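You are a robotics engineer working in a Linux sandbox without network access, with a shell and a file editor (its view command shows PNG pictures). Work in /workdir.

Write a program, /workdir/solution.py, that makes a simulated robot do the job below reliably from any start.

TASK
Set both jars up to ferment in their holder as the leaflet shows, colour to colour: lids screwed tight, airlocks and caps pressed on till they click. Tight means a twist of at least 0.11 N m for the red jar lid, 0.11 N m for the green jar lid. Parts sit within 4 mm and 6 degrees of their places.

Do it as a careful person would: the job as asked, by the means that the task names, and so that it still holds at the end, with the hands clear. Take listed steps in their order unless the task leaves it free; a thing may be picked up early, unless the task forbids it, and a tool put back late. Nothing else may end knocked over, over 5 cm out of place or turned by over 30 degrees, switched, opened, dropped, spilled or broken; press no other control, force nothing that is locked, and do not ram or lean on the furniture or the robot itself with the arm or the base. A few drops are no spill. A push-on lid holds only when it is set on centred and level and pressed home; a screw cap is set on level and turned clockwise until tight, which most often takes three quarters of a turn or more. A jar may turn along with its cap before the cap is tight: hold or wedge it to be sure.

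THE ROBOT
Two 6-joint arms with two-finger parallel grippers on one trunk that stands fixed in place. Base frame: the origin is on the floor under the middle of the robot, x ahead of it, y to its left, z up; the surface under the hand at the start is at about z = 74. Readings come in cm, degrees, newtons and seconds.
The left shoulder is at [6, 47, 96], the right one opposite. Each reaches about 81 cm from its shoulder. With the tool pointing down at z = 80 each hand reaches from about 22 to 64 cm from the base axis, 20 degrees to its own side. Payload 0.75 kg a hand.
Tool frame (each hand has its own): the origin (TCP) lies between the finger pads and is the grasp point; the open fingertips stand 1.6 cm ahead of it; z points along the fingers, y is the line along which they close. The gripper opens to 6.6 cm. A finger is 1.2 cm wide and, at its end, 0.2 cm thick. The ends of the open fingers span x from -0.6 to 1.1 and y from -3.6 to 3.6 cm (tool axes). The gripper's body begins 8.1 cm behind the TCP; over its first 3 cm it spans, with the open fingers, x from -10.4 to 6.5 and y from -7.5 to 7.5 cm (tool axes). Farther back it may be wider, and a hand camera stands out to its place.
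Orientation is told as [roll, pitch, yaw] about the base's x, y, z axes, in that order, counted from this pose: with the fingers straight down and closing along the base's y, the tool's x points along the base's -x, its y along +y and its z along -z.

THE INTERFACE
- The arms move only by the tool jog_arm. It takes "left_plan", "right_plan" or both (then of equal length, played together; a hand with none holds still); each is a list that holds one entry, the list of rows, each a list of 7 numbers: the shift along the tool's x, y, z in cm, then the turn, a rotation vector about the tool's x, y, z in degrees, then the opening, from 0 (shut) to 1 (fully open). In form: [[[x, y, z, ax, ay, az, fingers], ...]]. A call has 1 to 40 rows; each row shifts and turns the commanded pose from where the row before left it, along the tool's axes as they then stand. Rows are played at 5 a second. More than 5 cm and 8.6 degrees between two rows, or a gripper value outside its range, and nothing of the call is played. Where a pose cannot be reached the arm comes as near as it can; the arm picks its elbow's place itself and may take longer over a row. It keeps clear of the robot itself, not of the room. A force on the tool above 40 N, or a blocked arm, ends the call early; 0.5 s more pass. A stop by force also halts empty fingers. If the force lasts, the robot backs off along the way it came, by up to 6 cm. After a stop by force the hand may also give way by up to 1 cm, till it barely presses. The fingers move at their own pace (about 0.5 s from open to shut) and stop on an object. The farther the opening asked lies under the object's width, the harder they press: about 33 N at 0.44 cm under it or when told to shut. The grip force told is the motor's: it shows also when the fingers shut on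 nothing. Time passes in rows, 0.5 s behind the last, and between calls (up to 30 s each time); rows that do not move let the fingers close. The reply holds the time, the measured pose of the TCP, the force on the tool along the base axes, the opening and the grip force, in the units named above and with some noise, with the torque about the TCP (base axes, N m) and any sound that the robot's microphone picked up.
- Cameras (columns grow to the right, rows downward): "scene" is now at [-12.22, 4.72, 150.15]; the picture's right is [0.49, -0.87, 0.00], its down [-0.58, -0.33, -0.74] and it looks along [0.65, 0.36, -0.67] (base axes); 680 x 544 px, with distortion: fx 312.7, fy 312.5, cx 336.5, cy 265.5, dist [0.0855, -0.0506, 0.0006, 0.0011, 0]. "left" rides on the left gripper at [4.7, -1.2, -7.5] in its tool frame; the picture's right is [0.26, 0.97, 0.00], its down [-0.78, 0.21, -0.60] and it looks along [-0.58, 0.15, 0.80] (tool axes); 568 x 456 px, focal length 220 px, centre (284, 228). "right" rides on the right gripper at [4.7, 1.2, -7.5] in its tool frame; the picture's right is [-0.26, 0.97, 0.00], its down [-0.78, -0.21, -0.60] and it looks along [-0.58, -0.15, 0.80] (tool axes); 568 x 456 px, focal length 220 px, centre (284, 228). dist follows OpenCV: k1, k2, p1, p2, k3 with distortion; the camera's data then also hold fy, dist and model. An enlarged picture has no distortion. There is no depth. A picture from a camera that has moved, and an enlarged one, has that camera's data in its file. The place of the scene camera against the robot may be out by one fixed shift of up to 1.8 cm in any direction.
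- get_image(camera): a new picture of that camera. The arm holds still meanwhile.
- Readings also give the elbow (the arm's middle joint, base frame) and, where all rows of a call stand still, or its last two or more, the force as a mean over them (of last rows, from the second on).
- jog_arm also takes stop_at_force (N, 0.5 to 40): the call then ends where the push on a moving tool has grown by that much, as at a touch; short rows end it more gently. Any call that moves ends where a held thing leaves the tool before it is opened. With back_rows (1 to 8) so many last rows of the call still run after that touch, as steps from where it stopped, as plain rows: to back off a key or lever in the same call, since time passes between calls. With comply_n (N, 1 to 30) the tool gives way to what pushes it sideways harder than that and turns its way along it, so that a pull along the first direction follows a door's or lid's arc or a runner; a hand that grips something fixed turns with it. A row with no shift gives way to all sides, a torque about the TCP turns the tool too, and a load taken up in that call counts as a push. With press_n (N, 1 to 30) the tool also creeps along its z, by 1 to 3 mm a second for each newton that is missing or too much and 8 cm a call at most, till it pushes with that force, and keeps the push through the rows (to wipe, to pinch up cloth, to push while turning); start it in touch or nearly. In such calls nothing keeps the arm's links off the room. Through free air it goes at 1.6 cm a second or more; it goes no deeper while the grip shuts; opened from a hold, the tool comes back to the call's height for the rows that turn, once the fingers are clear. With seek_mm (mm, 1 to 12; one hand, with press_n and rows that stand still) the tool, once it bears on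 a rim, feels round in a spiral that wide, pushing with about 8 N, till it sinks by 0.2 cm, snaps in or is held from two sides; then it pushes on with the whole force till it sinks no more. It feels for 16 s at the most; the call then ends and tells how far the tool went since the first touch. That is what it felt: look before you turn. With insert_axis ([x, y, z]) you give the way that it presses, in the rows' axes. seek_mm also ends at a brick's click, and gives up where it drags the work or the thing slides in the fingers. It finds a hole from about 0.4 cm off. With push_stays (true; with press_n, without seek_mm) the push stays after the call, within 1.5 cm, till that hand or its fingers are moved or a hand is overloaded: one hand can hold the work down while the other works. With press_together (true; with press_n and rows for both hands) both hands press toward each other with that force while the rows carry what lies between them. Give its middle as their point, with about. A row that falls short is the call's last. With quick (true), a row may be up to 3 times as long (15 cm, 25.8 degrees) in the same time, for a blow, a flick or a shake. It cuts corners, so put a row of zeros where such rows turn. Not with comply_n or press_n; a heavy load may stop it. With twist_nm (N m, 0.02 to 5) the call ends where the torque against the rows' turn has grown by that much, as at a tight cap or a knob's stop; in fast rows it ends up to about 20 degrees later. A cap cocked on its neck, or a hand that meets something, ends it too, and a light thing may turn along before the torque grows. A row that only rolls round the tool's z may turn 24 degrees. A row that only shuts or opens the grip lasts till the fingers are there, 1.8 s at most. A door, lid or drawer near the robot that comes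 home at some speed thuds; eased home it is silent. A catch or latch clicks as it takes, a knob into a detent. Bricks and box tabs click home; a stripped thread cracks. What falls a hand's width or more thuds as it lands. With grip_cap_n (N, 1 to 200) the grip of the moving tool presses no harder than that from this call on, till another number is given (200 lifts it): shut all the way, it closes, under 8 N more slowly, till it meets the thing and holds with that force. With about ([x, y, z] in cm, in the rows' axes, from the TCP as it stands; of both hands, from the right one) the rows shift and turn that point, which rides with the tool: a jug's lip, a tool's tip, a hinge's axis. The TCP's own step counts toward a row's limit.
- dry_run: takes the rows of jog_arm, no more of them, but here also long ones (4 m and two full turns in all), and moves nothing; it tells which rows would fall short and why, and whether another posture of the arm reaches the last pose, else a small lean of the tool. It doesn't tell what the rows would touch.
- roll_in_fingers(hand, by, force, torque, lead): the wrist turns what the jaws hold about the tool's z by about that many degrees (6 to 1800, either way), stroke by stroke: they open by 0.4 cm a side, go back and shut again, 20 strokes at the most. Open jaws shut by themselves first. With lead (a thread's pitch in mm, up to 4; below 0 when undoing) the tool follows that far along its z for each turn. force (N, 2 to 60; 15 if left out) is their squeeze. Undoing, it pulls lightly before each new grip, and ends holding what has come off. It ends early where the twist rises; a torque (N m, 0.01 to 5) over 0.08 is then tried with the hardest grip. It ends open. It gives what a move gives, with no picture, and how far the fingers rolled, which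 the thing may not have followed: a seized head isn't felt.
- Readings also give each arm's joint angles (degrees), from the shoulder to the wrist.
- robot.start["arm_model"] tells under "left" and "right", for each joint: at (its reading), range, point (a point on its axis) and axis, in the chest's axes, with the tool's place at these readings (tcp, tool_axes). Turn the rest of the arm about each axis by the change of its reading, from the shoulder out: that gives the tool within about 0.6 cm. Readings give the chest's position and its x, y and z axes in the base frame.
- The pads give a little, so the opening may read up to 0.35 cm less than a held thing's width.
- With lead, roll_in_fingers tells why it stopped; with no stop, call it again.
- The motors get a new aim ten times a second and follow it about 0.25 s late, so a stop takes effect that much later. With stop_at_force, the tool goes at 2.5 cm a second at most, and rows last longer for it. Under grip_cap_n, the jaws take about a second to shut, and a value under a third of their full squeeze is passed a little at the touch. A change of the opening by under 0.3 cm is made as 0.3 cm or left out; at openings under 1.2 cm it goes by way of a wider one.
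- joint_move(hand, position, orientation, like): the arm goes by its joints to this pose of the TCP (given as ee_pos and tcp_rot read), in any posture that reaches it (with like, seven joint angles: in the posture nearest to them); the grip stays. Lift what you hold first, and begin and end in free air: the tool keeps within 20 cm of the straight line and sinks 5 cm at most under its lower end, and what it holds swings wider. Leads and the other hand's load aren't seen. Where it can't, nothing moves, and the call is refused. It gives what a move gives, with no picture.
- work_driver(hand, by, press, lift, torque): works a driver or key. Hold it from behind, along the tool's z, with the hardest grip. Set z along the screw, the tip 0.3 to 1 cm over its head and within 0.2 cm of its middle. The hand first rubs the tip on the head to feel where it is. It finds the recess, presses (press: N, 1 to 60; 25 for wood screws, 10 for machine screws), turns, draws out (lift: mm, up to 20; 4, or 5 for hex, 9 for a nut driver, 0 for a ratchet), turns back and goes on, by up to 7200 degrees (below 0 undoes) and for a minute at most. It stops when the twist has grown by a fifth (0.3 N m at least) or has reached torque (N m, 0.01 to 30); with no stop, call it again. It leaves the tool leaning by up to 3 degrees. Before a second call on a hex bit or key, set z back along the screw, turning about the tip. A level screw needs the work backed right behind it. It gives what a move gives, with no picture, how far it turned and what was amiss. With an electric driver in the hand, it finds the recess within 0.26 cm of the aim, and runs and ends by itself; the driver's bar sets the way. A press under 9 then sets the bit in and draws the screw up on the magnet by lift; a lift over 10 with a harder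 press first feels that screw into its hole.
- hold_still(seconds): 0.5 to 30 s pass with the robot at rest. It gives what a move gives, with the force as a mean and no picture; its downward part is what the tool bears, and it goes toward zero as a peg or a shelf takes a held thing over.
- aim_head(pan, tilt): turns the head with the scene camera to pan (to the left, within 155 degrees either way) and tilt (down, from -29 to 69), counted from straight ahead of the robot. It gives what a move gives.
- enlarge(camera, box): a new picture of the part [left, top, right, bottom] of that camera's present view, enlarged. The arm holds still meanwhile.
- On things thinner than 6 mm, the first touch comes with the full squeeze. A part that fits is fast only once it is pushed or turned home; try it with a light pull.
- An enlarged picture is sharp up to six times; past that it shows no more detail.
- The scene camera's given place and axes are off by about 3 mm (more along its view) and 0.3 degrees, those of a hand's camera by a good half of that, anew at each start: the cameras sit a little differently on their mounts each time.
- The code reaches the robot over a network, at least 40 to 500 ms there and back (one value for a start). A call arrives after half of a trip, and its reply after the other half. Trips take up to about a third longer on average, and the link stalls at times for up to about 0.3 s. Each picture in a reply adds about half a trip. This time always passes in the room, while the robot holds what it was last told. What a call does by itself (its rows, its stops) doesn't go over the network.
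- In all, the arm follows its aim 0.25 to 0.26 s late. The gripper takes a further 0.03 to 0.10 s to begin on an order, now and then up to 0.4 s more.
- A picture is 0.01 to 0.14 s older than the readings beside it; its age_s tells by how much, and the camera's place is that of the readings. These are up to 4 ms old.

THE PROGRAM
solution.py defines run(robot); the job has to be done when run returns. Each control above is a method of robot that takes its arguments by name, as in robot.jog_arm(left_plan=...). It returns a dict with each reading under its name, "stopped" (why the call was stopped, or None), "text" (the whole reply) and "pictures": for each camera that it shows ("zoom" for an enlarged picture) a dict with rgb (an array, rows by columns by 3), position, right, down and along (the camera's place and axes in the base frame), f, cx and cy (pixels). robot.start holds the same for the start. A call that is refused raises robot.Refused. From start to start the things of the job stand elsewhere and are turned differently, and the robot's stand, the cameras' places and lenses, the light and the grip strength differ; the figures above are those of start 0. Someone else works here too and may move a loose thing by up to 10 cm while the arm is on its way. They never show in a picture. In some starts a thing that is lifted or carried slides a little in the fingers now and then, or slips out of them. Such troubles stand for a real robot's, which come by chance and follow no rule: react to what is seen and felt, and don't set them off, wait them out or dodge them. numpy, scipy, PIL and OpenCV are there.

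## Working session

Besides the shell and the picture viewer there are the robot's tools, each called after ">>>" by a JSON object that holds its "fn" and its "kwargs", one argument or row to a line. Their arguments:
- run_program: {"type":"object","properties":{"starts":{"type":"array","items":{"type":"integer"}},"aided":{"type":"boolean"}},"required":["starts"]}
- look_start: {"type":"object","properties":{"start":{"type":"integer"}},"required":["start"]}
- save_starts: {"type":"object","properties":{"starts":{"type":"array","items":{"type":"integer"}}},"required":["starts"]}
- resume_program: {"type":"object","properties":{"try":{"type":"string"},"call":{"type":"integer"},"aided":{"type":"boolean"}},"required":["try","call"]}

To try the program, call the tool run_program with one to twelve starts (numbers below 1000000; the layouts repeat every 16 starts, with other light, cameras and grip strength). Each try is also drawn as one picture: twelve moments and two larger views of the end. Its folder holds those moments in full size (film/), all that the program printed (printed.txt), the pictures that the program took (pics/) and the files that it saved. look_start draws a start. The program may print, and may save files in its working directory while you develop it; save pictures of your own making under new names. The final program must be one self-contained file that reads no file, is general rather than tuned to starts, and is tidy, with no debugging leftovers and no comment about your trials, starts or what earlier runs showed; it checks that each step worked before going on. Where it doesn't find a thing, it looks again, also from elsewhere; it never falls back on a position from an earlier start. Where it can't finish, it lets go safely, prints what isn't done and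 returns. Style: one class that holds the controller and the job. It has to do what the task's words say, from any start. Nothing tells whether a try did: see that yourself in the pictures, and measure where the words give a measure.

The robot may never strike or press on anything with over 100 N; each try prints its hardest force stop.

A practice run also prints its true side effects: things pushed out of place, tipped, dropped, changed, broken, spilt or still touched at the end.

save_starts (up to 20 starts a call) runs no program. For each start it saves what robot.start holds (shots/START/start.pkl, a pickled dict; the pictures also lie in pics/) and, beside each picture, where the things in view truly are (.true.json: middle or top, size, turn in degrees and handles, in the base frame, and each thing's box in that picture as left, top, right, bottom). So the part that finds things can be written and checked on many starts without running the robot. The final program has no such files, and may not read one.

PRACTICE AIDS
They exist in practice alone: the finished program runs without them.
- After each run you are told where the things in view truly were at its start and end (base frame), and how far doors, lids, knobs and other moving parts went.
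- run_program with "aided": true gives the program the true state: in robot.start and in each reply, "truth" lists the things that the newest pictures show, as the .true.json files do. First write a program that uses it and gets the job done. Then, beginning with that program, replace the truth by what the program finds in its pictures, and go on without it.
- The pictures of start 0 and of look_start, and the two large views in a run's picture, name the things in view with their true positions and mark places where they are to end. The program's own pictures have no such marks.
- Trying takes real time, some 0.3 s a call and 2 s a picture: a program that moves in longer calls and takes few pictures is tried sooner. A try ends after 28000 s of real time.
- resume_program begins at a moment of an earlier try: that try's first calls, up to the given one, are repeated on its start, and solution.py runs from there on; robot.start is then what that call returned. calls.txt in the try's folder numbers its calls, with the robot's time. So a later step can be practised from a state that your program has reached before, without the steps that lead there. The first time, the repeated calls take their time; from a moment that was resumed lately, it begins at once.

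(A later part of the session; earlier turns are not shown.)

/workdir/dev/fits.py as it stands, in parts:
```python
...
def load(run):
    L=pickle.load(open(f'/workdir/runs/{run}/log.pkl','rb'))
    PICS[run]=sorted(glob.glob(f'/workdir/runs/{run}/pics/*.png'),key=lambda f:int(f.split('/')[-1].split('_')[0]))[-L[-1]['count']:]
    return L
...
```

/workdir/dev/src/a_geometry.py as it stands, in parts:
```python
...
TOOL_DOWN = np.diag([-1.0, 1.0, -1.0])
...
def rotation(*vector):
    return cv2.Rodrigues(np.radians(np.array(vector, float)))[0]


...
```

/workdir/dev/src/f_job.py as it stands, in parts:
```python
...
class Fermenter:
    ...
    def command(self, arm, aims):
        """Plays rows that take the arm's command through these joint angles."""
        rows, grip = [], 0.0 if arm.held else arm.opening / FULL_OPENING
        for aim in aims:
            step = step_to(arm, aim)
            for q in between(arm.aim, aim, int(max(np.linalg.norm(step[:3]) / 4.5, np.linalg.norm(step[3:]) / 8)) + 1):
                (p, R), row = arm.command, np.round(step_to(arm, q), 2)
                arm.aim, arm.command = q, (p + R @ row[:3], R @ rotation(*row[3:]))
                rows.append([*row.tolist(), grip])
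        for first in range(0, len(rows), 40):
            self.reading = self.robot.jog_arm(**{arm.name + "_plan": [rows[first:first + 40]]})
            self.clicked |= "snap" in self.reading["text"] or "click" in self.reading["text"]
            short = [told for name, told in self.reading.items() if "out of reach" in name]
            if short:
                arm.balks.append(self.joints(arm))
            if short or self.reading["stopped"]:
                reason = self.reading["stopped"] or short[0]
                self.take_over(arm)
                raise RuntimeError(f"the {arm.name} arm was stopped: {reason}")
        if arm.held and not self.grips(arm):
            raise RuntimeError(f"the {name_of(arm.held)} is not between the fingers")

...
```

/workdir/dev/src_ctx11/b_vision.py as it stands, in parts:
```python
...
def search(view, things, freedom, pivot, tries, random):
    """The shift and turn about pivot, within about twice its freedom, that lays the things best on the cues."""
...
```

```bash
cd /workdir/dev; cat tr.py; python3 tr.py 049_start113 66 78 all | cut -c1-260; cat src/d_plan.py
```

```text
# usage: tr.py RUN [lo hi] [all]  -> condensed trace (only last of a row of creep/sink lines)
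import sys,re
a=sys.argv; lo,hi=(int(a[2]),int(a[3])) if len(a)>3 else (0,10**6)
L=[l.rstrip() for l in open(f'/workdir/runs/{a[1]}/trace.txt')]
n=0
for l,nx in zip(L,L[1:]+['']):
    m=re.match(r'\s*\[(\d+)\]',l); n=int(m[1]) if m else n
    if not lo<=n<=hi: continue
    if 'all' not in a and any(k in l and k in nx for k in('  creep','  sink')): continue
    print(re.sub(r'\s+',' ',l).replace('[ ','[').replace(' ]',']').replace('turn [-0. 0. 0.]','').replace('x1 ',' ')[:190])
 [66] fit jar q0.72 shift [-0.02 -0.26 -0.02] turn [0. -0. 0.]
 [68] grasp error [0.05 0.11 -0.05] force [1.2, 0.1, 2.3]
 [69] width 5.81
 [72] fit jar q0.66 shift [0.09 -0.04 0.01] turn [0.3 -0.5 0.]
 [72] fit jar q0.65 shift [0.08 -0.05 0.] turn [0.4 -0.6 -0.]
 [72] fit jar q0.64 shift [0.07 -0.06 0.99] turn [0.4 -0.6 -0.]
 [72] fit jar q0.57 shift [-0.18 -0.66 0.27] turn [2.8 -1. -0.]
 [72] fit jar q0.56 shift [-0.21 -0.7 1.26] turn [2.9 -1.2 0.]
 [73] ['stopped in row 6 (left hand): the held thing left the tool; the commanded pose is now the measured one']
 [74] ['heard: crash']
 [74] TROUBLE the left arm was stopped: stopped in row 6 (left hand): the held thing left the tool; the commanded pose is now the measured one
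[74] t164 cpu22 free_hands
[76] t167 cpu22 survey
# ---------------------------------------------------------------- grasps, clearance and routes

# level: where the pads take the part; floor: how low the fingertips may reach on it; width: the opening then;
# slack, release: how much wider the fingers open to take it and to let go of it; base: the kind of thing whose
# mouth takes it; gap: how far above that mouth its foot is lined up; play: how far aside it still goes in; and how
# far below the mouth its foot is when the hand has lowered it (reach) and in the end (seated).
PARTS = {
    "jar": Record(level=7.0, floor=0.0, width=5.83, slack=0.8, release=0.8,
                  base="holder", gap=2.3, play=0.2, reach=2.2, seated=2.2),
    "weight": Record(level=2.35, floor=1.5, width=1.35, slack=2.2, release=0.8,
                     base="jar", gap=2.2, play=0.17, reach=2.85, seated=3.27),
    "lid": Record(level=0.9, floor=0.1, width=5.64, slack=1.0, release=1.0,
                  base="jar", gap=2.8, play=0.11, reach=0.66, seated=1.27),
    "airlock": Record(level=3.6, floor=0.0, width=3.07, slack=1.3, release=1.5,
                      base="lid", gap=1.5, play=0.1, reach=1.0, seated=1.52),
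    "float": Record(level=2.7, floor=2.1, width=1.8, slack=1.6, release=1.0,
                    base="airlock", gap=1.8, play=0.2, reach=1.55, seated=4.05),
    "cap": Record(level=0.7, floor=0.1, width=3.87, slack=1.5, release=1.5,
                  base="airlock", gap=2.0, play=0.1, reach=0.65, seated=0.8),
}
# Where the pads take a part that has fallen over, and the slants from which a flat part falls upright.
FALLEN_LEVELS = {"jar": 5.5, "weight": 0.6, "lid": 0.8, "float": 2.4, "cap": 0.4}
SLANTS = [0, 25, 40, 55]
FULL_OPENING = 6.6
MOST_HEAVE = 11.15
PLATE = Record(front=17.0, top=83.3)
PARKED = {"left": np.array([28.0, 52.0, 110.0]), "right": np.array([28.0, -48.0, 110.0])}


def weight_of(held):
    return 3.3 if held and held.kind == "jar" else 0.0


def box_points(low, high):
    grid = np.stack(np.meshgrid(*[np.linspace(a, b, int((b - a) / 2.4) + 2) for a, b in zip(low, high)]), -1)
    grid = grid.reshape(-1, 3)
    return grid[((grid == low) | (grid == high)).any(1)]


# In the tool's frame: the finger rail, the motor, the bracket opposite the hand camera, and the hand camera.
HAND_BODY = np.vstack([box_points((-3, -7.5, -11), (2.5, 7.5, -8.1)), box_points((-3, -3.5, -23), (3, 3.5, -13)),
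                       box_points((-10.4, -2.3, -13), (-4.5, 2.3, -8.1)), box_points((4, -2.3, -9.5), (6.5, 2.3, -7))])


def finger_points(opening, side):
    back = np.array([0, 0.8, 1.6, 2.6, 3.6, 4.6, 5.6, 7.0, 8.5])
    half, thick = np.minimum(0.6 + 0.23 * back, 2.0), np.minimum(0.2 + 0.5 * back, 3.2)
    return np.vstack([np.c_[0.25 + edge * half, side * (opening / 2 + outer * thick), 1.6 - back]
                      for edge in (-1, 1) for outer in (0, 1)])


def pose_of(arm, q):
    """Where the tool truly is at these joint readings."""
    p, R, _ = forward(arm.name, q + arm.errors[:6])
    return p + arm.errors[6:9], R


def joints_for(arm, p, R):
    return inverse(arm.name, p - arm.errors[6:9], R) - arm.errors[:6]


def hand_camera(arm, q):
    p, R = pose_of(arm, q)
    return Record(eye=p + R @ (arm.lens.eye + arm.errors[9:12]), f=arm.lens.f, centre=arm.lens.centre,
                  axes=arm.lens.axes @ (R @ rotation(*arm.errors[12:])).T, size=arm.lens.size)


def make_hold(thing, tilt, level=None, overlap=1.0, slack=None):
    """A way to hold a thing: the fingers' angle to its axis, their opening, and the thing in the tool's frame."""
    part, R = PARTS[thing.kind], tool_axes(0, tilt).T
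    level, width = level or part.level, part.width
    if has_fallen(thing):
        level, width = FALLEN_LEVELS[thing.kind], 2 * radius(thing) - 0.15
        overlap = np.clip(point_on(thing, level)[2] - TABLE - 0.5, 0.3, overlap)
    elif not is_lying(thing):
        depth = level - part.floor - 0.7 * np.sin(np.radians(tilt))
        overlap = np.clip(depth / np.cos(np.radians(tilt)), 0.2, overlap)
    return Record(tilt=tilt, width=width, opening=min(width + (slack or part.slack), FULL_OPENING),
                  held=make_thing(thing.kind, thing.colour, [0.25, 0, 1.6 - overlap] - level * R[:, 2], R))


def actual_hold(arm):
    """The arm's hold, with the thing as it truly sits in the fingers."""
    return Record(**{**vars(arm.hold), "held": arm.held})


def grasp_pose(hold, thing, turn):
    """The tool pose that has the held thing where thing is; turn is the tool's angle round that thing's axis."""
    axis, tilt = thing.R[:, 2], hold.tilt - np.copysign(pitch_of(thing), hold.tilt)
    if is_lying(thing):
        R = rotation(*axis * turn) @ tool_axes(bearing(axis) + 180 * (hold.tilt < 0), tilt)
    else:
        R = tool_axes(turn, tilt)
    R = swing(R @ hold.held.R[:, 2], axis) @ R
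    return thing.p - R @ hold.held.p, R


def aim_at(grasp, thing):
    p, R = grasp_pose(grasp.hold, thing, grasp.turn)
    return p + grasp.aside * R[:, 1], R


def mouth_of(base, colour):
    if base.kind == "holder":
        return point_on(base, height(base)) + BLOCKS["holder"].pitch * base.R[:, 0] * (1 if colour == "green" else -1)
    return point_on(base, height(base))


def mouth_level(kind):
    """The height of the mouth that takes this kind of part."""
    base = Record(kind=PARTS[kind].base)
    return height(base) + (TABLE if base.kind == "holder" else mouth_level(base.kind) - PARTS[base.kind].seated)


def stack_up_to(holder, colour, last):
    """The parts of a colour, up to the given kind, as they are to stand in the holder."""
    things = {"holder": holder}
    for kind in list(PARTS)[:list(PARTS).index(last) + 1]:
        things[kind] = make_thing(kind, colour, mouth_of(things[PARTS[kind].base], colour) - PARTS[kind].seated * UP)
    return list(things.values())[1:]


def with_things(world, things):
    return Record(**{**vars(world), "things": things})


def without(world, part):
    return with_things(world, [thing for thing in world.things if thing is not part])


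def stand_off(kind, R):
    """The way from a grasp back to where the hand camera has the thing well in view."""
    return (7.5 if kind == "jar" else 5.5) * R @ unit(unit(R[2] * [1, 0, 1]) - [-0.53, 0, 0.85])


def distance(gaps):
    """Distance to a convex body from the distances to its faces."""
    return np.min(np.linalg.norm(np.maximum(gaps, 0), axis=0) + np.minimum(np.max(gaps, axis=0), 0), initial=20.0)


def room_to(world, points, ignore=()):
    """How far the points keep from everything that stands on the table."""
    rooms = [20.0]
    for thing in world.things:
        if not any(thing is other for other in ignore):
            local = (points - middle(thing)) @ thing.R
            if thing.kind in BLOCKS:
                sides = (abs(local[:, :2]) - BLOCKS[thing.kind].size[:2]).T
            else:
                sides = [span(local) - radius(thing)]
            rooms.append(distance([*sides, abs(local[:, 2]) - height(thing) / 2]))
    for leaflet in world.leaflets:
        x, y, z = ((points - leaflet.foot) @ leaflet.R).T
        face = z * np.sin(np.radians(LEAFLET.lean)) - x * np.cos(np.radians(LEAFLET.lean))
        rooms.append(distance([face, abs(y) - leaflet.half, z - LEAFLET.height, x - LEAFLET.depth]))
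    low = points[points[:, 2] < TABLE + 8]
    if len(low):
        near = ((world.clutter > low.min(0) - 3) & (world.clutter < low.max(0) + 3))[:, :2].all(1)
        offsets = low[:, None] - world.clutter[near]
        rooms.append(distance([span(offsets) - 0.4, offsets[..., 2]]))
    return min(rooms)


def clearance(arm, world, q, opening, touching=(), held=None):
    """Room to spare around the hand at these joints; its fingers and load may touch the listed things."""
    p, R = pose_of(arm, q)
    read_p, read_R, _ = forward(arm.name, q)
    body = HAND_BODY @ R.T + p
    tips = np.vstack([finger_points(opening, -1), finger_points(opening, 1)])
    if held:
        tips = np.vstack([tips] + [circle(radius(held), z, 10)[0] @ held.R.T + held.p for z in (0, height(held))])
    x, _, z = np.vstack([body - arm.errors[6:9], HAND_BODY @ read_R.T + read_p]).T
    tips = tips @ R.T + p
    return min(room_to(world, tips, touching) - 0.25, room_to(world, body) - 0.7, 0.6 + 8 * (tips[:, 2].min() - TABLE),
               body[:, 2].min() - TABLE - 0.7, distance([x - PLATE.front, z - PLATE.top]) - 0.8,
               span(body - SHOULDER[arm.name]).min() - 10, *[np.linalg.norm(q - balk) / 4 - 1.5 for balk in arm.balks])


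def strain(arm, world, hold, pose, shifts, touching):
    """How awkward a pose and its neighbours are, from tight room and joints near their ends; inf if unusable."""
    path = [joints_for(arm, pose[0] + shift, pose[1]) for shift in shifts]
    margin = min(map(joint_margin, path))
    if margin < 0 or np.ptp(path, axis=0).max() > 45:
        return np.inf
    room = min(clearance(arm, world, q, hold.opening, touching) for q in path)
    if room < -0.4:
        return np.inf
    wrist = (path[0][3] / 110) ** 2 + (path[0][5] / 160) ** 2
    return 3 * max(0, 1 - room) ** 2 + 30 * max(0, -room) + 2 * max(0, 1 - margin / 14) ** 2 + wrist


def plan_grasp(arm, world, thing, hold):
    """The easiest way to take a thing from the table, or to set it there, in this hold.

    A lying thing rolls to the middle as the fingers shut, so they may come down a little aside.
    """
    if is_lying(thing):
        choices = sorted(((turn / 20) ** 2 + 8 * aside ** 2, turn, aside)
                         for turn in (0, -14, 14, -28, 28, -38, 38) for aside in (0, -0.3, 0.3, -0.6, 0.6))
    else:
        choices = [(0.0, bearing(thing.p - SHOULDER[arm.name]) + offset, 0.0) for offset in range(-140, 141, 14)]
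    best = Record(cost=np.inf, hold=hold)
    for cost, turn, aside in choices:
        if cost < best.cost:
            p, R = grasp_pose(hold, thing, turn)
            cost += strain(arm, world, hold, (p + aside * R[:, 1], R), [0, stand_off(thing.kind, R), 3 * UP], [thing])
            best = cheapest([best, Record(cost=cost, arm=arm, hold=hold, turn=turn, aside=aside)])
    return best


def cheapest(options):
    return min(options, key=lambda option: option.cost, default=Record(cost=np.inf))


def plan_seating(arm, world, hold, mouth, touching):
    """The easiest turn at which to bring a part into its mouth; for a lid, with the arc to screw it through.

    A nearly straight arm can hardly steer the part, and its shoulder can hardly lift a jar.
    """
    kind, offsets = hold.held.kind, np.arange(-70, 71, 10)
    sink = PARTS[kind].reach if kind == "float" else PARTS[kind].seated
    turns = bearing(mouth - SHOULDER[arm.name]) + offsets
    poses = [grasp_pose(hold, make_thing(kind, None, mouth), turn) for turn in turns]
    costs = [strain(arm, world, hold, pose, [0, PARTS[kind].gap * UP, -sink * UP], touching) for pose in poses]
    for k, pose in enumerate(poses):
        q = joints_for(arm, *pose)
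        heave = loads(arm.name, q, weight_of(hold.held))[0] / MOST_HEAVE
        costs[k] += (offsets[k] / 50) ** 2 + (max(70 - q[2], 0) / 15) ** 2 + (18 * max(heave - 0.95, 0)) ** 2
    best = int(np.argmin(costs))
    plan = Record(cost=costs[best], hold=hold, turn=turns[best])
    if kind == "lid" and plan.cost < np.inf:
        usable = [strain(arm, world, hold, pose, [0, -sink * UP], touching) < 5 for pose in poses] + [False]
        first = last = best
        while usable[first - 1] and first > best - 5:
            first -= 1
        while usable[last + 1] and last < best + 5:
            last += 1
        plan.arc = turns[last], turns[first]
        plan.cost += 20 / (last - first) if last - first >= 3 else np.inf
    return plan


def plan_seatings(arm, world, part, mouth, stack, tried=()):
    """Seatings at the tilts that let the hand camera see both the part and its mouth, the easiest first."""
    tilts = {50: 1.5, 55: 0.3, 60: 0.0, 65: 0.3, 70: 1.5, 75: 4.0} if part.kind == "airlock" else {
        15: 3.0, 20: 0.7, 25: 0.0, 30: 0.2, 35: 0.8, 40: 1.8, 45: 4.0}
    plans = [plan_seating(arm, world, make_hold(part, tilt), mouth, stack + [part]) for tilt in tilts]
    for plan in plans:
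        plan.cost += tilts[plan.hold.tilt] + 2 * tried.count(plan.hold.tilt)
    return sorted([plan for plan in plans if plan.cost < np.inf], key=lambda plan: plan.cost)


def plan_direct(arm, seatings, world, part):
    """The best pair of a grasp and one of the seatings that goes with it."""
    grasps = [plan_grasp(arm, world, part, seating.hold) for seating in seatings]
    return cheapest([Record(cost=grasp.cost + seating.cost, grasp=grasp, seating=seating)
                     for grasp, seating in zip(grasps, seatings)])


def ferry_grasps(arms, world, part):
    """The easiest few ways for either arm to take a part that only has to be set down again."""
    if is_lying(part):
        holds = [make_hold(part, side * tilt, level, 0.45, 1.0)
                 for side in (1, -1) for tilt in (42, 55, 70, 90, 110, 125, 138) for level in (4.0, 5.8)]
    else:
        holds = [make_hold(part, tilt) for tilt in (0, 12, 25, 35, 42, 48)]
    grasps = [plan_grasp(arm, world, part, hold) for arm in arms.values() for hold in holds]
    for grasp in grasps:
        grasp.cost += ((abs(grasp.hold.tilt) - 90 * is_lying(part)) / 35) ** 2
    return sorted([grasp for grasp in grasps if grasp.cost < np.inf], key=lambda grasp: grasp.cost)[:4]


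def free_places(world, part, pitch):
    """Ways to lay the part down at this pitch among the other things, the roomiest and handiest first."""
    ground = cv2.convexHull(np.array([p[:2] for p in world.ground], np.float32))
    size, places = max(radius(part), min(height(part) / 2, 3.5) * (pitch > 0)), []
    for place in np.array([(x, y, TABLE) for x in range(28, 62, 3) for y in range(-12, 46, 3)], float):
        room = room_to(world, place + np.outer([0.5, 4], UP), [part]) - size
        inside = cv2.pointPolygonTest(ground, tuple(place[:2]), True)
        if room > 1.2 and inside > 0.5:
            distance_off = abs(span(place - SHOULDER["left"]) - 47)
            places.append((distance_off / 6 - min(room, 4.5) - min(inside, 4) / 2, tuple(place)))
    spots = [[spot for spot in all_round(part.kind, part.colour, place, pitch, 30)
              if room_to(world, surroundings(spot, 0), [part]) > 0.8] for _, place in sorted(places)]
    return list(filter(None, spots))


def release_pose(hold):
    """The pitch and the height at which to let go of what is held so, and what that costs.

    The part is to come as near to its usual pose as the table lets the hand turn it.
    """
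    part = hold.held
    pitches = SLANTS if 2 * radius(part) > height(part) else SHAPES[part.kind].pitches[:2]
    for pitch in pitches:
        p, R = grasp_pose(hold, resting(part.kind, part.colour, TABLE_MIDDLE, pitch), 0)
        lift = max(0.0, TABLE + 1 - (HAND_BODY @ R.T + p)[:, 2].min())
        if lift < 0.3:
            break
    return Record(pitch=pitch, lift=lift, cost=(pitch - pitches[0]) / 10 + 2 * lift)


def plan_release(arm, world, hold):
    """A way to set down what is held so, and the spot for it."""
    pose, options = release_pose(hold), []
    for spots in free_places(world, hold.held, pose.pitch)[:40]:
        for spot in [moved(spot, pose.lift * UP) for spot in spots]:
            release = plan_grasp(arm, world, spot, hold)
            options.append(Record(cost=release.cost, release=release, spot=spot))
        if sum(option.cost < 6 for option in options) > 3:
            break
    return cheapest(options)


def righting_grasps(arms, world, part):
    """The ways to take a fallen part so that it can be set down upright, or more nearly so; the easiest first."""
    tilts = round(pitch_of(part)) - np.array([12, 22, 30, 36, 42, 48])
    holds = [make_hold(part, side * tilt) for side in (1, -1) for tilt in tilts]
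    grasps = [plan_grasp(arm, world, part, hold) for arm in arms for hold in holds]
    for grasp in grasps:
        grasp.cost += release_pose(grasp.hold).cost
    return sorted([grasp for grasp in grasps if grasp.cost < np.inf], key=lambda grasp: grasp.cost)


def plan_righting(arms, world, part):
    """Plans to set a fallen part upright; failing that, to lay it where and as that will be easy."""
    best = Record(cost=np.inf)
    for count, grasp in enumerate(righting_grasps(arms.values(), world, part)):
        if count < 4 or best.cost == np.inf:
            plan = plan_release(grasp.arm, without(world, part), grasp.hold)
            plan.grasp, plan.cost = grasp, plan.cost + grasp.cost
            best = cheapest([best, plan])
    if best.cost == np.inf or best.grasp.cost > 8 and is_lying(part):
        detour = plan_ferry(world, part, ferry_grasps(arms, world, part),
                            lambda rest, spot: cheapest(righting_grasps([arms["left"]], rest, spot)))
        best = detour if detour.cost < best.cost - 6 else best
    return best


def plan_ferry(world, part, grasps, onward):
    """Plans to move a part, by one of the grasps, to a spot from which onward(world, spot) finds an easy way on."""
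    rest, best, tried = without(world, part), Record(cost=np.inf), 0
    pitch = min(SHAPES[part.kind].pitches, key=lambda pitch: abs(pitch - pitch_of(part)))
    for spots in free_places(world, part, pitch) if grasps else []:
        if min(span(spots[0].p - SHOULDER[grasp.arm.name]) for grasp in grasps) > 68:
            continue
        for spot in spots:
            later = onward(rest, spot).cost
            for grasp in grasps:
                if later + grasp.cost < best.cost:
                    release = plan_grasp(grasp.arm, rest, spot, grasp.hold)
                    cost = later + grasp.cost + release.cost
                    best = cheapest([best, Record(cost=cost, grasp=grasp, release=release, spot=spot)])
        tried += best.cost < np.inf
        if tried >= 6:
            break
    return best


def raised(arm, q, level):
    """Joints that have the tool as at q but up at level, drawn in as far as the arm's reach asks."""
    p, R = pose_of(arm, q)
    if p[2] >= level:
        return q
    inward = -heading(q[0])
    for pull in np.arange(0, 25, 1.0):
        high = joints_for(arm, np.r_[p[:2], level] + pull * inward, R)
        if high[2] > JOINT_LOW[2]:
            break
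    if high[4] < JOINT_LOW[4] or abs(high - q)[[3, 5]].max() > 70:
        high = q - [0, np.degrees((level - p[2]) / span(p - SHOULDER[arm.name])), 0, 0, 0, 0]
    return high


def between(a, b, count):
    return [a + (b - a) * share for share in np.arange(1, count + 1) / count]


def plan_route(arm, world, start, goal, touching, room, floor):
    """The lowest way up, across (above floor) and down, as joint angles, that keeps the hand and its load clear."""
    lowest, options = min(pose_of(arm, q)[0][2] for q in (start, goal)), []
    for level in np.arange(np.clip(lowest, floor, 113), 114, 3):
        up, down = raised(arm, start, level), raised(arm, goal, level)
        across = [up, down]
        if arm.held and arm.held.kind == "jar" and not is_lying(moved(arm.held, *pose_of(arm, goal))):
            for _ in range(2):
                for k in range(len(across) - 1, 0, -1):
                    p, R = pose_of(arm, (across[k - 1] + across[k]) / 2)
                    level_q = joints_for(arm, p, swing(R @ arm.held.R[:, 2], UP) @ R)
                    if joint_margin(level_q) > 0 and abs(level_q - across[k]).max() < abs(up - down).max() + 10:
                        across.insert(k, level_q)
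        legs = [(start, up, 0.0)] + [(a, b, room) for a, b in zip(across, across[1:])] + [(down, goal, 0.0)]
        spare = min(clearance(arm, world, q, arm.opening, () if wanted else touching, arm.held) - wanted
                    for a, b, wanted in legs for q in between(a, b, int(abs(b - a).max() / 4) + 2)[:-1])
        options.append((min(spare, 0.0) - level / 200, [start, *across, goal]))
        if spare >= 0:
            break
    return max(options, key=lambda option: option[0])[1]
```

```bash
cd /workdir/dev; cat fits.py | head -40; python3 - <<'E'
from fits import *
L=load('049_start113')
for d in L:
    if d['type']!='fit' and 68<=d.get('n',0)<=76:
        print({k:(v if not hasattr(v,'shape') else v.shape) for k,v in d.items() if k not in('reply',)}.__repr__()[:900])
        r=d.get('reply')
        if r: print('   ',{k:v for k,v in r.items() if k.startswith('left') or k in('time_s','stopped','heard')})
E
```

```text
# usage: fits.py RUN 'filter on d,i' cols  -> overlays of logged fits
import sys,pickle,glob; sys.path.insert(0,'/workdir/dev')
from util import sheet
exec(''.join(open(f).read() for f in sorted(glob.glob('/workdir/dev/src/*.py'))))
np.set_printoptions(precision=2,suppress=True,linewidth=200)
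PICS={}
def note(*a): print("    ",*a)
def load(run):
    L=pickle.load(open(f'/workdir/runs/{run}/log.pkl','rb'))
    PICS[run]=sorted(glob.glob(f'/workdir/runs/{run}/pics/*.png'),key=lambda f:int(f.split('/')[-1].split('_')[0]))[-L[-1]['count']:]
    return L
def view_of(run,d):
    rgb=cv2.imread(PICS[run][d['pic']])[...,::-1].copy()
    v=make_view(Record(**d['cam']),rgb,d['gains']); hide(v,np.unpackbits(d['hidden'])[:rgb.shape[0]*rgb.shape[1]].reshape(rgb.shape[:2])>0); return v
def overlay(v,things,im=None,col=(0,255,255),scale=1):
    if im is None:
        im=v.rgb.copy(); im[v.hidden]=im[v.hidden]*.6+[0,0,60]
        if scale>1: im=cv2.resize(im,None,fx=scale,fy=scale,interpolation=cv2.INTER_CUBIC)
    for t in things:
        for u in project(v,outline(t,v.eye)[0]):
            if abs(u).max()<5000: cv2.circle(im,tuple(int(round(x*16)) for x in (u+.5)*scale-.5),14,col,-1,cv2.LINE_AA,4)
    return im
def label(im,s):
    im=im[::-1,::-1].copy(); cv2.putText(im,s,(5,22),0,.7,(0,0,0),4); cv2.putText(im,s,(5,22),0,.7,(255,255,0),2); return im
def show(ims,c):
    w=min(ims[0].shape[1],1700//c); sheet(ims,c,size=(w,w*456//568))
if __name__=='__main__':
    run=sys.argv[1]; P={}
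    for i,d in enumerate(x for x in load(run) if x['type']=='fit'):
        n=d['n']; k=d['things'][0].kind
        if eval(sys.argv[2]): P.setdefault(d['pic'],[]).append(d)
    ims=[]
    for pic,D in P.items():
        v=view_of(run,D[0]); im=None
        for d,col in zip(D,[(0,255,255),(255,0,255),(255,255,0),(0,0,255)]*3): im=overlay(v,d['out'],im,col)
        ims.append(label(im,f"{D[0]['n']} "+' '.join(f"{d['things'][0].kind}{d['quality']:.2f}" for d in D)))
    show(ims,int(sys.argv[3]) if len(sys.argv)>3 else 4)
{'type': 'call', 'n': 68, 'name': 'jog_arm', 'args': {'left_plan': [[[-0.01, 0.09, -0.06, -0.25, 0.22, -0.04, 1.0], [0.01, -0.03, 0.4, 0.08, -0.08, 0.02, 1.0], [0.02, -0.03, 0.39, 0.09, -0.07, 0.03, 1.0], [0.02, -0.03, 0.4, 0.09, -0.08, 0.02, 1.0], [0.02, -0.02, 0.39, 0.08, -0.07, 0.03, 1.0], [0.02, -0.03, 0.4, 0.09, -0.08, 0.02, 1.0], [0.02, -0.02, 0.39, 0.08, -0.07, 0.02, 1.0], [0.0, -0.0, 0.0, 0.0, -0.0, 0.0, 1.0]]]}, 'odd': []}
    {'stopped': None, 'time_s': 157.1, 'left_ee_pos': [43.29, 38.94, 81.31], 'left_tcp_rot': [-3.2, -38.6, -107.5], 'left_ft_force': [1.2, 0.1, 2.3], 'left_torque': [-0.04, 0.09, -0.1], 'left_opening': 6.6, 'left_finger_force': 0.1, 'left_joint angles': [-4.7, 32.3, 0.0, 102.8, 36.4, 69.5, -134.0], 'left_elbow': [27.01, 48.69, 118.18], "left joints allow a turn about the tool's z of": [40.0, -310.0]}
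{'type': 'call', 'n': 69, 'name': 'jog_arm', 'args': {'left_plan': [[[0.0, -0.0, 0.0, 0.0, -0.0, 0.0, 0.0]]]}, 'odd': []}
    {'stopped': None, 'time_s': 158.1, 'left_ee_pos': [43.26, 38.94, 81.3], 'left_tcp_rot': [-3.3, -38.7, -107.3], 'left_ft_force': [-0.3, 2.9, 5.1], 'left_mean force': [0.6, 1.39, 4.66], 'left_torque': [0.03, -0.04, 0.0], 'left_opening': 5.81, 'left_finger_force': 24.8, 'left_joint angles': [-4.7, 32.3, 0.0, 102.8, 36.4, 69.5, -133.9], 'left_elbow': [27.01, 48.69, 118.18], "left joints allow a turn about the tool's z of": [40.0, -310.0]}
{'type': 'call', 'n': 70, 'name': 'jog_arm', 'args': {'left_plan': [[[-1.23, 0.98, -1.93, -3.13, 0.27, 1.62, 0.0], [-0.49, -0.01, -0.58, -0.02, -0.0, -0.0, 0.0], [-0.48, -0.01, -0.58, -0.03, -0.01, 0.0, 0.0], [-0.49, -0.01, -0.59, -0.03, -0.01, 0.0, 0.0], [-0.49, -0.0, -0.58, -0.02, -0.01, 0.01, 0.0], [0.0, -0.0, 0.0, -0.0, -0.0, -0.0, 0.0]]]}, 'odd': []}
    {'stopped': None, 'time_s': 159.8, 'left_ee_pos': [43.36, 38.61, 84.6], 'left_tcp_rot': [-2.7, -39.6, -107.2], 'left_ft_force': [-1.0, -0.2, -7.6], 'left_torque': [0.04, -0.12, 0.05], 'left_opening': 5.81, 'left_finger_force': 25.2, 'left_joint angles': [-4.7, 28.3, 0.0, 102.5, 36.7, 73.1, -131.5], 'left_elbow': [25.4, 48.6, 119.59], "left joints allow a turn about the tool's z of": [40.0, -300.0]}
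{'type': 'call', 'n': 71, 'name': 'hold_still', 'args': {'seconds': 0.5}, 'odd': []}
    {'stopped': None, 'time_s': 160.9, 'left_ee_pos': [43.41, 38.62, 84.64], 'left_tcp_rot': [-2.6, -39.6, -107.2], 'left_ft_force': [-0.4, -0.4, -6.7], 'left_mean force': [-0.6, -0.43, -7.09], 'left_torque': [0.05, -0.13, 0.07], 'left_opening': 5.81, 'left_finger_force': 25.2, 'left_joint angles': [-4.7, 28.3, 0.0, 102.4, 36.7, 73.2, -131.5], 'left_elbow': [25.4, 48.6, 119.59]}
{'type': 'call', 'n': 72, 'name': 'enlarge', 'args': {'camera': 'left', 'box': [0, 0, 568, 456]}, 'odd': ['1.00 times; it has an f, cx and cy of its own']}
    {'stopped': None}
{'type': 'call', 'n': 73, 'name': 'jog_arm', 'args': {'left_plan': [[[-0.45, 0.21, -0.11, -0.76, -0.99, 0.05, 0.0], [-0.38, 0.05, -0.45, -0.04, -0.04, 0.01, 0.0], [-0.99, 0.06, -1.16, -0.09, -0.07, 0.02, 0.0], [-1.24, 0.0, -1.42, -0.06, -0.03, 0.03, 0.0], [-1.01, -0.07, -1.13, -0.01, 0.02, 0.0, 0.0], [-0.38, -0.04, -0.43, 0.01, 0.02, -0.0, 0.0], [0.86, 0.28, 1.52, 1.05, -0.96, -2.13, 0.0], [-0.14, 1.13, 0.49, -1.64, 0.28, -1.9, 0.0], [-0.29, 1.58, 0.75, -2.37, 0.25, -2.82, 0.0], [-0.45, 1.67, 0.89, -2.64, 0.08, -3.2, 0.0], [-0.52, 1.41, 0.86, -2.35, -0.11, -2.96, 0.0], [-0.42, 0.91, 0.63, -1.62, -0.16, -2.08, 0.0], [-0.16, 0.31, 0.23, -0.57, -0.08, -0.76, 0.0], [-0.13, 0.23, 0.18, -0.48, 0.07, -0.55, 0.0], [-0.38, 0.65, 0.52, -1.38, 0.17, -1.57, 0.0], [-0.63, 0.91, 0.78, -2.06, 0.13, -2.38, 0.0], [-0.81, 0.97, 0.93, -2.43, -0.04, -2.83, 0.0], [-0.89, 0.84, 0.94, -2.41, -0.23, -2.86, 0.0]
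    {'stopped': 'stopped in row 6 (left hand): the held thing left the tool; the commanded pose is now the measured one', 'time_s': 163.7, 'left_ee_pos': [43.87, 38.15, 91.14], 'left_tcp_rot': [-0.7, -40.7, -107.7], 'left_ft_force': [0.8, 0.2, -2.1], 'left_torque': [-0.03, -0.03, -0.01], 'left_opening': 0.0, 'left_finger_force': 19.6, 'left_joint angles': [-4.7, 21.4, 0.0, 99.6, 37.3, 80.3, -126.3], 'left_elbow': [22.52, 48.4, 121.7], "left joints allow a turn about the tool's z of": [40.0, -300.0]}
{'type': 'call', 'n': 74, 'name': 'joint_move', 'args': {'hand': 'left', 'position': [43.87, 38.15, 91.14], 'orientation': [-0.7, -40.7, -107.7]}, 'odd': ['heard: crash']}
    {'stopped': None, 'time_s': 164.5, 'left_ee_pos': [43.87, 38.18, 91.01], 'left_tcp_rot': [-1.0, -40.7, -107.6], 'left_ft_force': [-0.9, 0.2, 1.4], 'left_torque': [-0.08, 0.03, -0.01], 'left_opening': 0.0, 'left_finger_force': 19.5, 'left_joint angles': [-4.7, 21.6, 0.0, 99.6, 37.2, 80.3, -126.4], 'left_elbow': [22.52, 48.4, 121.7], 'heard': 'crash'}
{'type': 'call', 'n': 75, 'name': 'jog_arm', 'args': {'left_plan': [[[0.0, 0.0, 0.0, 0.0, 0.0, 0.0, 1.0]]]}, 'odd': []}
    {'stopped': None, 'time_s': 165.6, 'left_ee_pos': [43.82, 38.2, 90.92], 'left_tcp_rot': [-1.3, -40.6, -107.4], 'left_ft_force': [-1.3, 0.7, -0.1], 'left_mean force': [-1.15, -0.01, 1.25], 'left_torque': [0.0, -0.06, 0.02], 'left_opening': 6.59, 'left_finger_force': 0.0, 'left_joint angles': [-4.7, 21.7, 0.0, 99.6, 37.1, 80.3, -126.2], 'left_elbow': [22.59, 48.42, 121.71], "left joints allow a turn about the tool's z of": [40.0, -300.0]}
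{'type': 'call', 'n': 76, 'name': 'jog_arm', 'args': {'left_plan': [[[-0.82, 0.33, -1.28, -1.54, 1.09, 1.56, 1.0], [-0.48, 0.0, -0.58, -0.01, 0.01, -0.02, 1.0], [-0.49, 0.01, -0.57, -0.02, 0.01, -0.01, 1.0], [-0.48, -0.0, -0.57, -0.02, 0.02, -0.02, 1.0], [-0.49, -0.0, -0.58, -0.02, 0.01, -0.02, 1.0], [0.0, -0.0, 0.0, 0.0, -0.0, -0.0, 1.0]]]}, 'odd': []}
    {'stopped': None, 'time_s': 167.4, 'left_ee_pos': [43.88, 38.25, 93.86], 'left_tcp_rot': [-1.5, -40.6, -107.2], 'left_ft_force': [0.0, -0.4, -2.7], 'left_torque': [0.02, -0.12, 0.1], 'left_opening': 6.59, 'left_finger_force': 0.1, 'left_joint angles': [-4.7, 19.2, 0.0, 97.2, 36.5, 84.3, -123.1], 'left_elbow': [21.41, 48.29, 122.39], "left joints allow a turn about the tool's z of": [50.0, -290.0]}
```

```bash
cd /workdir/dev; cat debug.py; cat > t_carry.py <<'E'
# usage: t_carry.py RUN.. -> for each jar carry: height of the grasp, top height of the planned rows
from fits import *
import glob,os
runs=[os.path.basename(p) for a in sys.argv[1:] for p in sorted(glob.glob(f'/workdir/runs/{a}*'))]
for run in runs:
    try: L=pickle.load(open(f'/workdir/runs/{run}/log.pkl','rb'))
    except Exception as e: continue
    C=[d for d in L if d['type']=='call' and d['name'] in('jog_arm','hold_still','joint_move')]
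    out=[]
    for hand in('left','right'):
        held=None; last=None
        for d in C:
            r=d['reply']
            if hand+'_opening' not in r: continue
            on=5.72<r[hand+'_opening']<5.95 and r[hand+'_finger_force']>10
            p=np.array(r[hand+'_ee_pos']); R=Rotation.from_euler('xyz',r[hand+'_tcp_rot'],degrees=True).as_matrix()@TOOL_DOWN
            if held is not None and d['name']=='jog_arm' and hand+'_plan' in d['args']:
                pp,RR=last
                for row in d['args'][hand+'_plan'][0]:
                    pp=pp+RR@row[:3]; RR=RR@rotation(*row[3:6]); held['top']=max(held['top'],pp[2])
            if on and held is None and p[2]<83.5 and d['n']<330: held=dict(n=d['n'],z=p[2],top=p[2])
            elif held is not None and not on:
                out.append(f"{hand[0]}{held['n']}:{held['top']-held['z']:.1f}"+(f" LEFT at {p[2]-held['z']:.1f}" if r['stopped'] else '')); held=None
            last=p,R
    print(run,*out)
E
python3 t_carry.py 038 043 045 046 049
```

```text
# ---- development only
import pickle, time, traceback, base64, zlib
np.set_printoptions(precision=2, suppress=True, linewidth=200)
LOG = []
STATE = None
TRACE = open('trace.txt', 'w')
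def trace(*a): print(*a, file=TRACE, flush=True)


class Spy:
    def __init__(s, robot, n=0):
        s.r, s.start, s.Refused, s.n, s.pic, s.truth = robot, robot.start, robot.Refused, n, -1, robot.start.get('truth')
        s.t = robot.start.get('time_s', 0)

    def __getattr__(s, name):
        def call(**k):
            s.n += 1
            r = getattr(s.r, name)(**k)
            s.t = r.get('time_s', s.t)
            if r.get('pictures'): s.pic += 1
            if r.get('truth'): s.truth = r['truth']
            odd = [x for x in r['text'].split('\n') if x.strip() and ('out of reach' in x or not x.startswith(('time', 'left', 'right', 'chest', 'head ', 'truth')))]
            if name in ('jog_arm', 'hold_still', 'joint_move') and odd: trace(f'   [{s.n}]', odd)
            LOG.append(dict(type='call', n=s.n, name=name, args=k, reply={a: b for a, b in r.items() if a not in ('pictures', 'text')}, odd=odd))
            return r
        return call


def snap(t): return Record(**{k: np.copy(v) if isinstance(v, np.ndarray) else v for k, v in vars(t).items()})


_fit = fit
def fit(view, things, spread, pivot, yaw=0.0, tries=(1200, 600, 600)):
    r = _fit(view, things, spread, pivot, yaw, tries)
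    if hasattr(view, 'q'):
        LOG.append(dict(type='fit', n=SPY.n, pic=SPY.pic, cam={k: getattr(view, k) for k in ('eye', 'axes', 'f', 'centre', 'size', 'q')}, gains=view.gains,
                        hidden=np.packbits(view.hidden), things=[snap(t) for t in things], spread=spread, pivot=pivot, yaw=yaw, tries=tries,
                        out=[snap(t) for t in r.things], quality=r.quality, truth=SPY.truth))
        trace(f"   [{SPY.n}] fit {things[0].kind}x{len(things)} q{r.quality:.2f} shift {r.shift} turn {rotvec(r.turn).round(1)}")
    return r


_make_view = make_view
def make_view(camera, rgb, gains):
    v = _make_view(camera, rgb, gains); v.gains = gains
    return v


def note(*a): trace(f'   [{SPY.n}]', *a)


def traced(name):
    inner = getattr(Fermenter, name)
    def outer(self, *a, **k):
        if name == 'install':
            a2 = (self.step.kind, self.step.colour)
            if not self.step.seating: LOG.append(dict(type='state', n=SPY.n, step=a2, state=pickle.dumps({x: y for x, y in vars(self).items() if x not in ('robot', 'reading', 'troubles') and not callable(y)})))
        trace(f"[{SPY.n}] t{SPY.t:.0f} cpu{time.process_time():.0f} {name}", *[x if isinstance(x, str) else getattr(x, 'name', getattr(x, 'kind', '')) for x in (a2 if name == 'install' else a)])
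        try:
            return inner(self, *a, **k)
        finally:
            if name == 'calibrate': trace('   errors', a[0].errors, 'gains', a[0].gains, 'bias', a[0].bias.ravel())
    setattr(Fermenter, name, outer)


for _n in ('survey', 'calibrate', 'install', 'pick', 'ferry', 'line_up', 'check', 'take_stock', 'free_hands', 'screw', 'press', 'press_from_above', 'put_down', 'scout', 'clear_ahead', 'inspect', 'set_upright'):
    if hasattr(Fermenter, _n): traced(_n)


def run(robot):
    global SPY
    SPY = Spy(robot, STATE[0] if STATE else 0)
    try:
        if STATE:
            job = Fermenter(SPY); vars(job).update(pickle.loads(zlib.decompress(base64.b64decode(STATE[1])))); job.robot = SPY
            job.reading = robot.start if 'left_ee_pos' in robot.start else robot.hold_still(seconds=0.5)
            SPY.n += 'left_ee_pos' not in robot.start
            inner = job.accomplish; job.accomplish = lambda k, c: (k, c) in job.done or inner(k, c); job.prepare = lambda: None
            first = set(job.arms); over = job.take_over; job.take_over = lambda arm: first.remove(arm.name) if arm.name in first else over(arm)
            real = vars(job).copy()
        else:
            job = Fermenter(SPY)
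        job.run()
        SPY.hold_still(seconds=0.5); SPY.get_image(camera='scene')
        LOG.append(dict(type='end', arms=job.arms, world=job.world))
    except Exception:
        traceback.print_exc(file=__import__('sys').stdout)
    finally:
        LOG.append(dict(type='pics', count=SPY.pic + 1))
        pickle.dump(LOG, open('log.pkl', 'wb'))


DROPS = {}   # step -> share of the way at which the test lets go
RANDOM = np.random.default_rng()
_spy_getattr = Spy.__getattr__
def _dropping(s, name):
    call = _spy_getattr(s, name)
    def maybe(**k):
        key = next((x for x in ('left_plan', 'right_plan') if x in k), None)
        if name == 'jog_arm' and vars(s).get('drop') is not None and len(k[key][0]) > 14 and k[key][0][0][6] == 0:
            rows = [list(r) for r in k[key][0]]; at = int(s.drop * len(rows)); s.drop = None
            rows = rows[:at + 4]
            for r in rows[at:]: r[6] = 1.0
            call(**{key: [rows]}); r = call(**{key: [[[0] * 7]]}); trace('   TEST DROP at', r[key[:-4] + 'ee_pos'])
            return dict(r, stopped='the held thing left the tool (test)')
        return call(**k)
    return maybe
Spy.__getattr__ = _dropping
038_start47 l68:7.7 l112:10.0
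038_start48 l69:16.0 l111:15.8 l312:16.2
038_start49 l69:9.7 l113:6.6 LEFT at 7.2
038_start50 l68:8.1 l111:15.7 l310:17.5
038_start51 l68:7.6 l109:9.9 l239:19.1 l308:16.4
038_start54 l69:8.1 l110:8.1 l238:19.2 l309:17.0
043_start56 l69:7.2 l110:7.2 l308:16.6
043_start57 l68:7.4 l110:7.2 l240:18.1 l319:18.8
043_start58 l68:15.8 l112:7.4 l315:17.5
043_start59 l67:6.8 l111:7.1 l317:16.1
043_start60 l84:7.5 l128:7.5
043_start61 l68:16.2 l110:6.7 l308:17.3
043_start62 l68:19.2 l112:7.5 l242:19.1
043_start63 l68:7.2 l111:10.4 l323:16.1
045_start70 l68:7.9 l112:6.1 l149:7.8 l278:19.4
045_start71 l68:7.6 l109:7.2 l237:17.1 l309:16.5
045_start72 l68:7.5 l112:7.6
045_start73 l68:7.6 l111:7.0 l252:18.2 l322:16.8
045_start74 l68:15.9 l114:6.3 LEFT at 6.4 l143:7.6
045_start75 l68:6.9 l111:7.3 l314:16.0
045_start76 l84:7.8 l129:7.6
045_start77 l68:16.2 l111:6.6 l248:18.4 l319:16.4
045_start78 l68:19.6 l135:6.7 l265:15.4
045_start79 l68:7.6 l112:10.7 l324:16.1
045_start80 l69:16.4 l111:16.1 l246:17.6 l313:16.0
045_start81 l68:10.0 l110:7.4 l244:18.5
049_start109 l68:16.4 l117:6.9 l252:18.4 l319:18.4
049_start112 l69:16.3 l113:5.6 l168:16.2 l303:17.6
049_start113 l69:9.8 LEFT at 9.8
049_start114 l68:7.9 l113:16.1 l317:19.8
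049_start115 l68:7.6 l111:9.7 l316:16.9
049_start116 l68:7.5 l111:7.2 l244:19.1 l328:16.6
049_start117 l69:16.6 l114:16.1 l247:16.0
049_start118 l68:7.8 l115:8.0 l249:19.2
049_start119 l66:7.5 l110:7.2 l266:18.7
049_start120 l69:7.3 l113:7.3
049_start121 l68:7.7 l111:7.2 l244:18.0 l317:16.6
049_start122 l68:16.1 l112:7.4
```

```bash
cd /workdir/dev; grep -l -i "spil" ../runs/*/*.txt | head; cat > t_slips.py <<'E'
from fits import *
import glob,os
for p in sorted(glob.glob('/workdir/runs/0[2-9]*/log.pkl')):
    run=p.split('/')[-2]
    if run[:3] in('039','040','041','042','047','048') or run<'027': continue
    T=open(p.replace('log.pkl','trace.txt')).read() if os.path.exists(p.replace('log.pkl','trace.txt')) else ''
    if 'left the tool' not in T and 'slid in' not in T and 'not between' not in T: continue
    import re
    lines=T.split('\n')
    for i,l in enumerate(lines):
        if 'TROUBLE' in l and ('left the tool' in l or 'slid in' in l or 'not between' in l):
            pk=[x for x in lines[:i] if re.search(r'cpu\d+ pick',x)][-1:]
            print(run,pk,l[:110])
E
python3 t_slips.py; grep -c . ../runs/046*/printed.txt; grep Trouble ../runs/046*/printed.txt | cut -c1-170
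```

```text
033_start3 ['[1598] t2417 cpu137 pick float ']    [1606] TROUBLE the float is not between the fingers
033_start3 ['[1618] t2452 cpu141 pick float ']    [1626] TROUBLE the float is not between the fingers
037_start14 ['[190] t353 cpu37 pick weight ']    [197] TROUBLE the weight is not between the fingers
037_start15 ['[222] t420 cpu43 pick weight ']    [229] TROUBLE the weight is not between the fingers
038_start49 ['[106] t258 cpu24 pick jar ']    [116] TROUBLE the left arm was stopped: stopped in row 12 (left hand): the held thing left the tool; the co
045_start70 ['[105] t215 cpu23 pick jar ']    [124] TROUBLE the green jar slid in the fingers 
045_start74 ['[107] t214 cpu21 pick jar ']    [119] TROUBLE the left arm was stopped: stopped in row 6 (left hand): the held thing left the tool; the com
045_start74 ['[484] t908 cpu67 pick airlock ']    [495] TROUBLE the left arm was stopped: stopped in row 19 (left hand): the held thing left the tool; the co
049_start112 ['[106] t221 cpu27 pick jar ']    [125] TROUBLE the red jar slid in the fingers 
049_start113 ['[62] t137 cpu21 pick jar ']    [74] TROUBLE the left arm was stopped: stopped in row 6 (left hand): the held thing left the tool; the comm
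049_start119 ['[192] t362 cpu32 pick weight ']    [199] TROUBLE the weight is not between the fingers 
../runs/046_start100/printed.txt:1
../runs/046_start101/printed.txt:1
../runs/046_start102/printed.txt:1
../runs/046_start103/printed.txt:1
../runs/046_start104/printed.txt:2
../runs/046_start105/printed.txt:1
../runs/046_start106/printed.txt:1
../runs/046_start107/printed.txt:2
../runs/046_start108/printed.txt:1
../runs/046_start109/printed.txt:9
../runs/046_start110/printed.txt:1
../runs/046_start111/printed.txt:1
../runs/046_start104/printed.txt:Trouble: the green jar is not between the fingers
../runs/046_start107/printed.txt:Trouble: the float is not between the fingers
../runs/046_start109/printed.txt:Trouble: the left arm was stopped: stopped in row 11 (left hand): the held thing left the tool; the commanded pose is now the measured on
../runs/046_start109/printed.txt:Trouble: neither hand can set the green jar upright
../runs/046_start109/printed.txt:Trouble: neither hand can set the green jar upright
../runs/046_start109/printed.txt:Trouble: neither hand can set the green jar upright
../runs/046_start109/printed.txt:Trouble: neither hand can set the green jar upright
../runs/046_start109/printed.txt:Trouble: neither hand can set the green jar upright
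../runs/046_start109/printed.txt:Trouble: neither hand can set the green jar upright
../runs/046_start109/printed.txt:Trouble: neither hand can set the green jar upright
```

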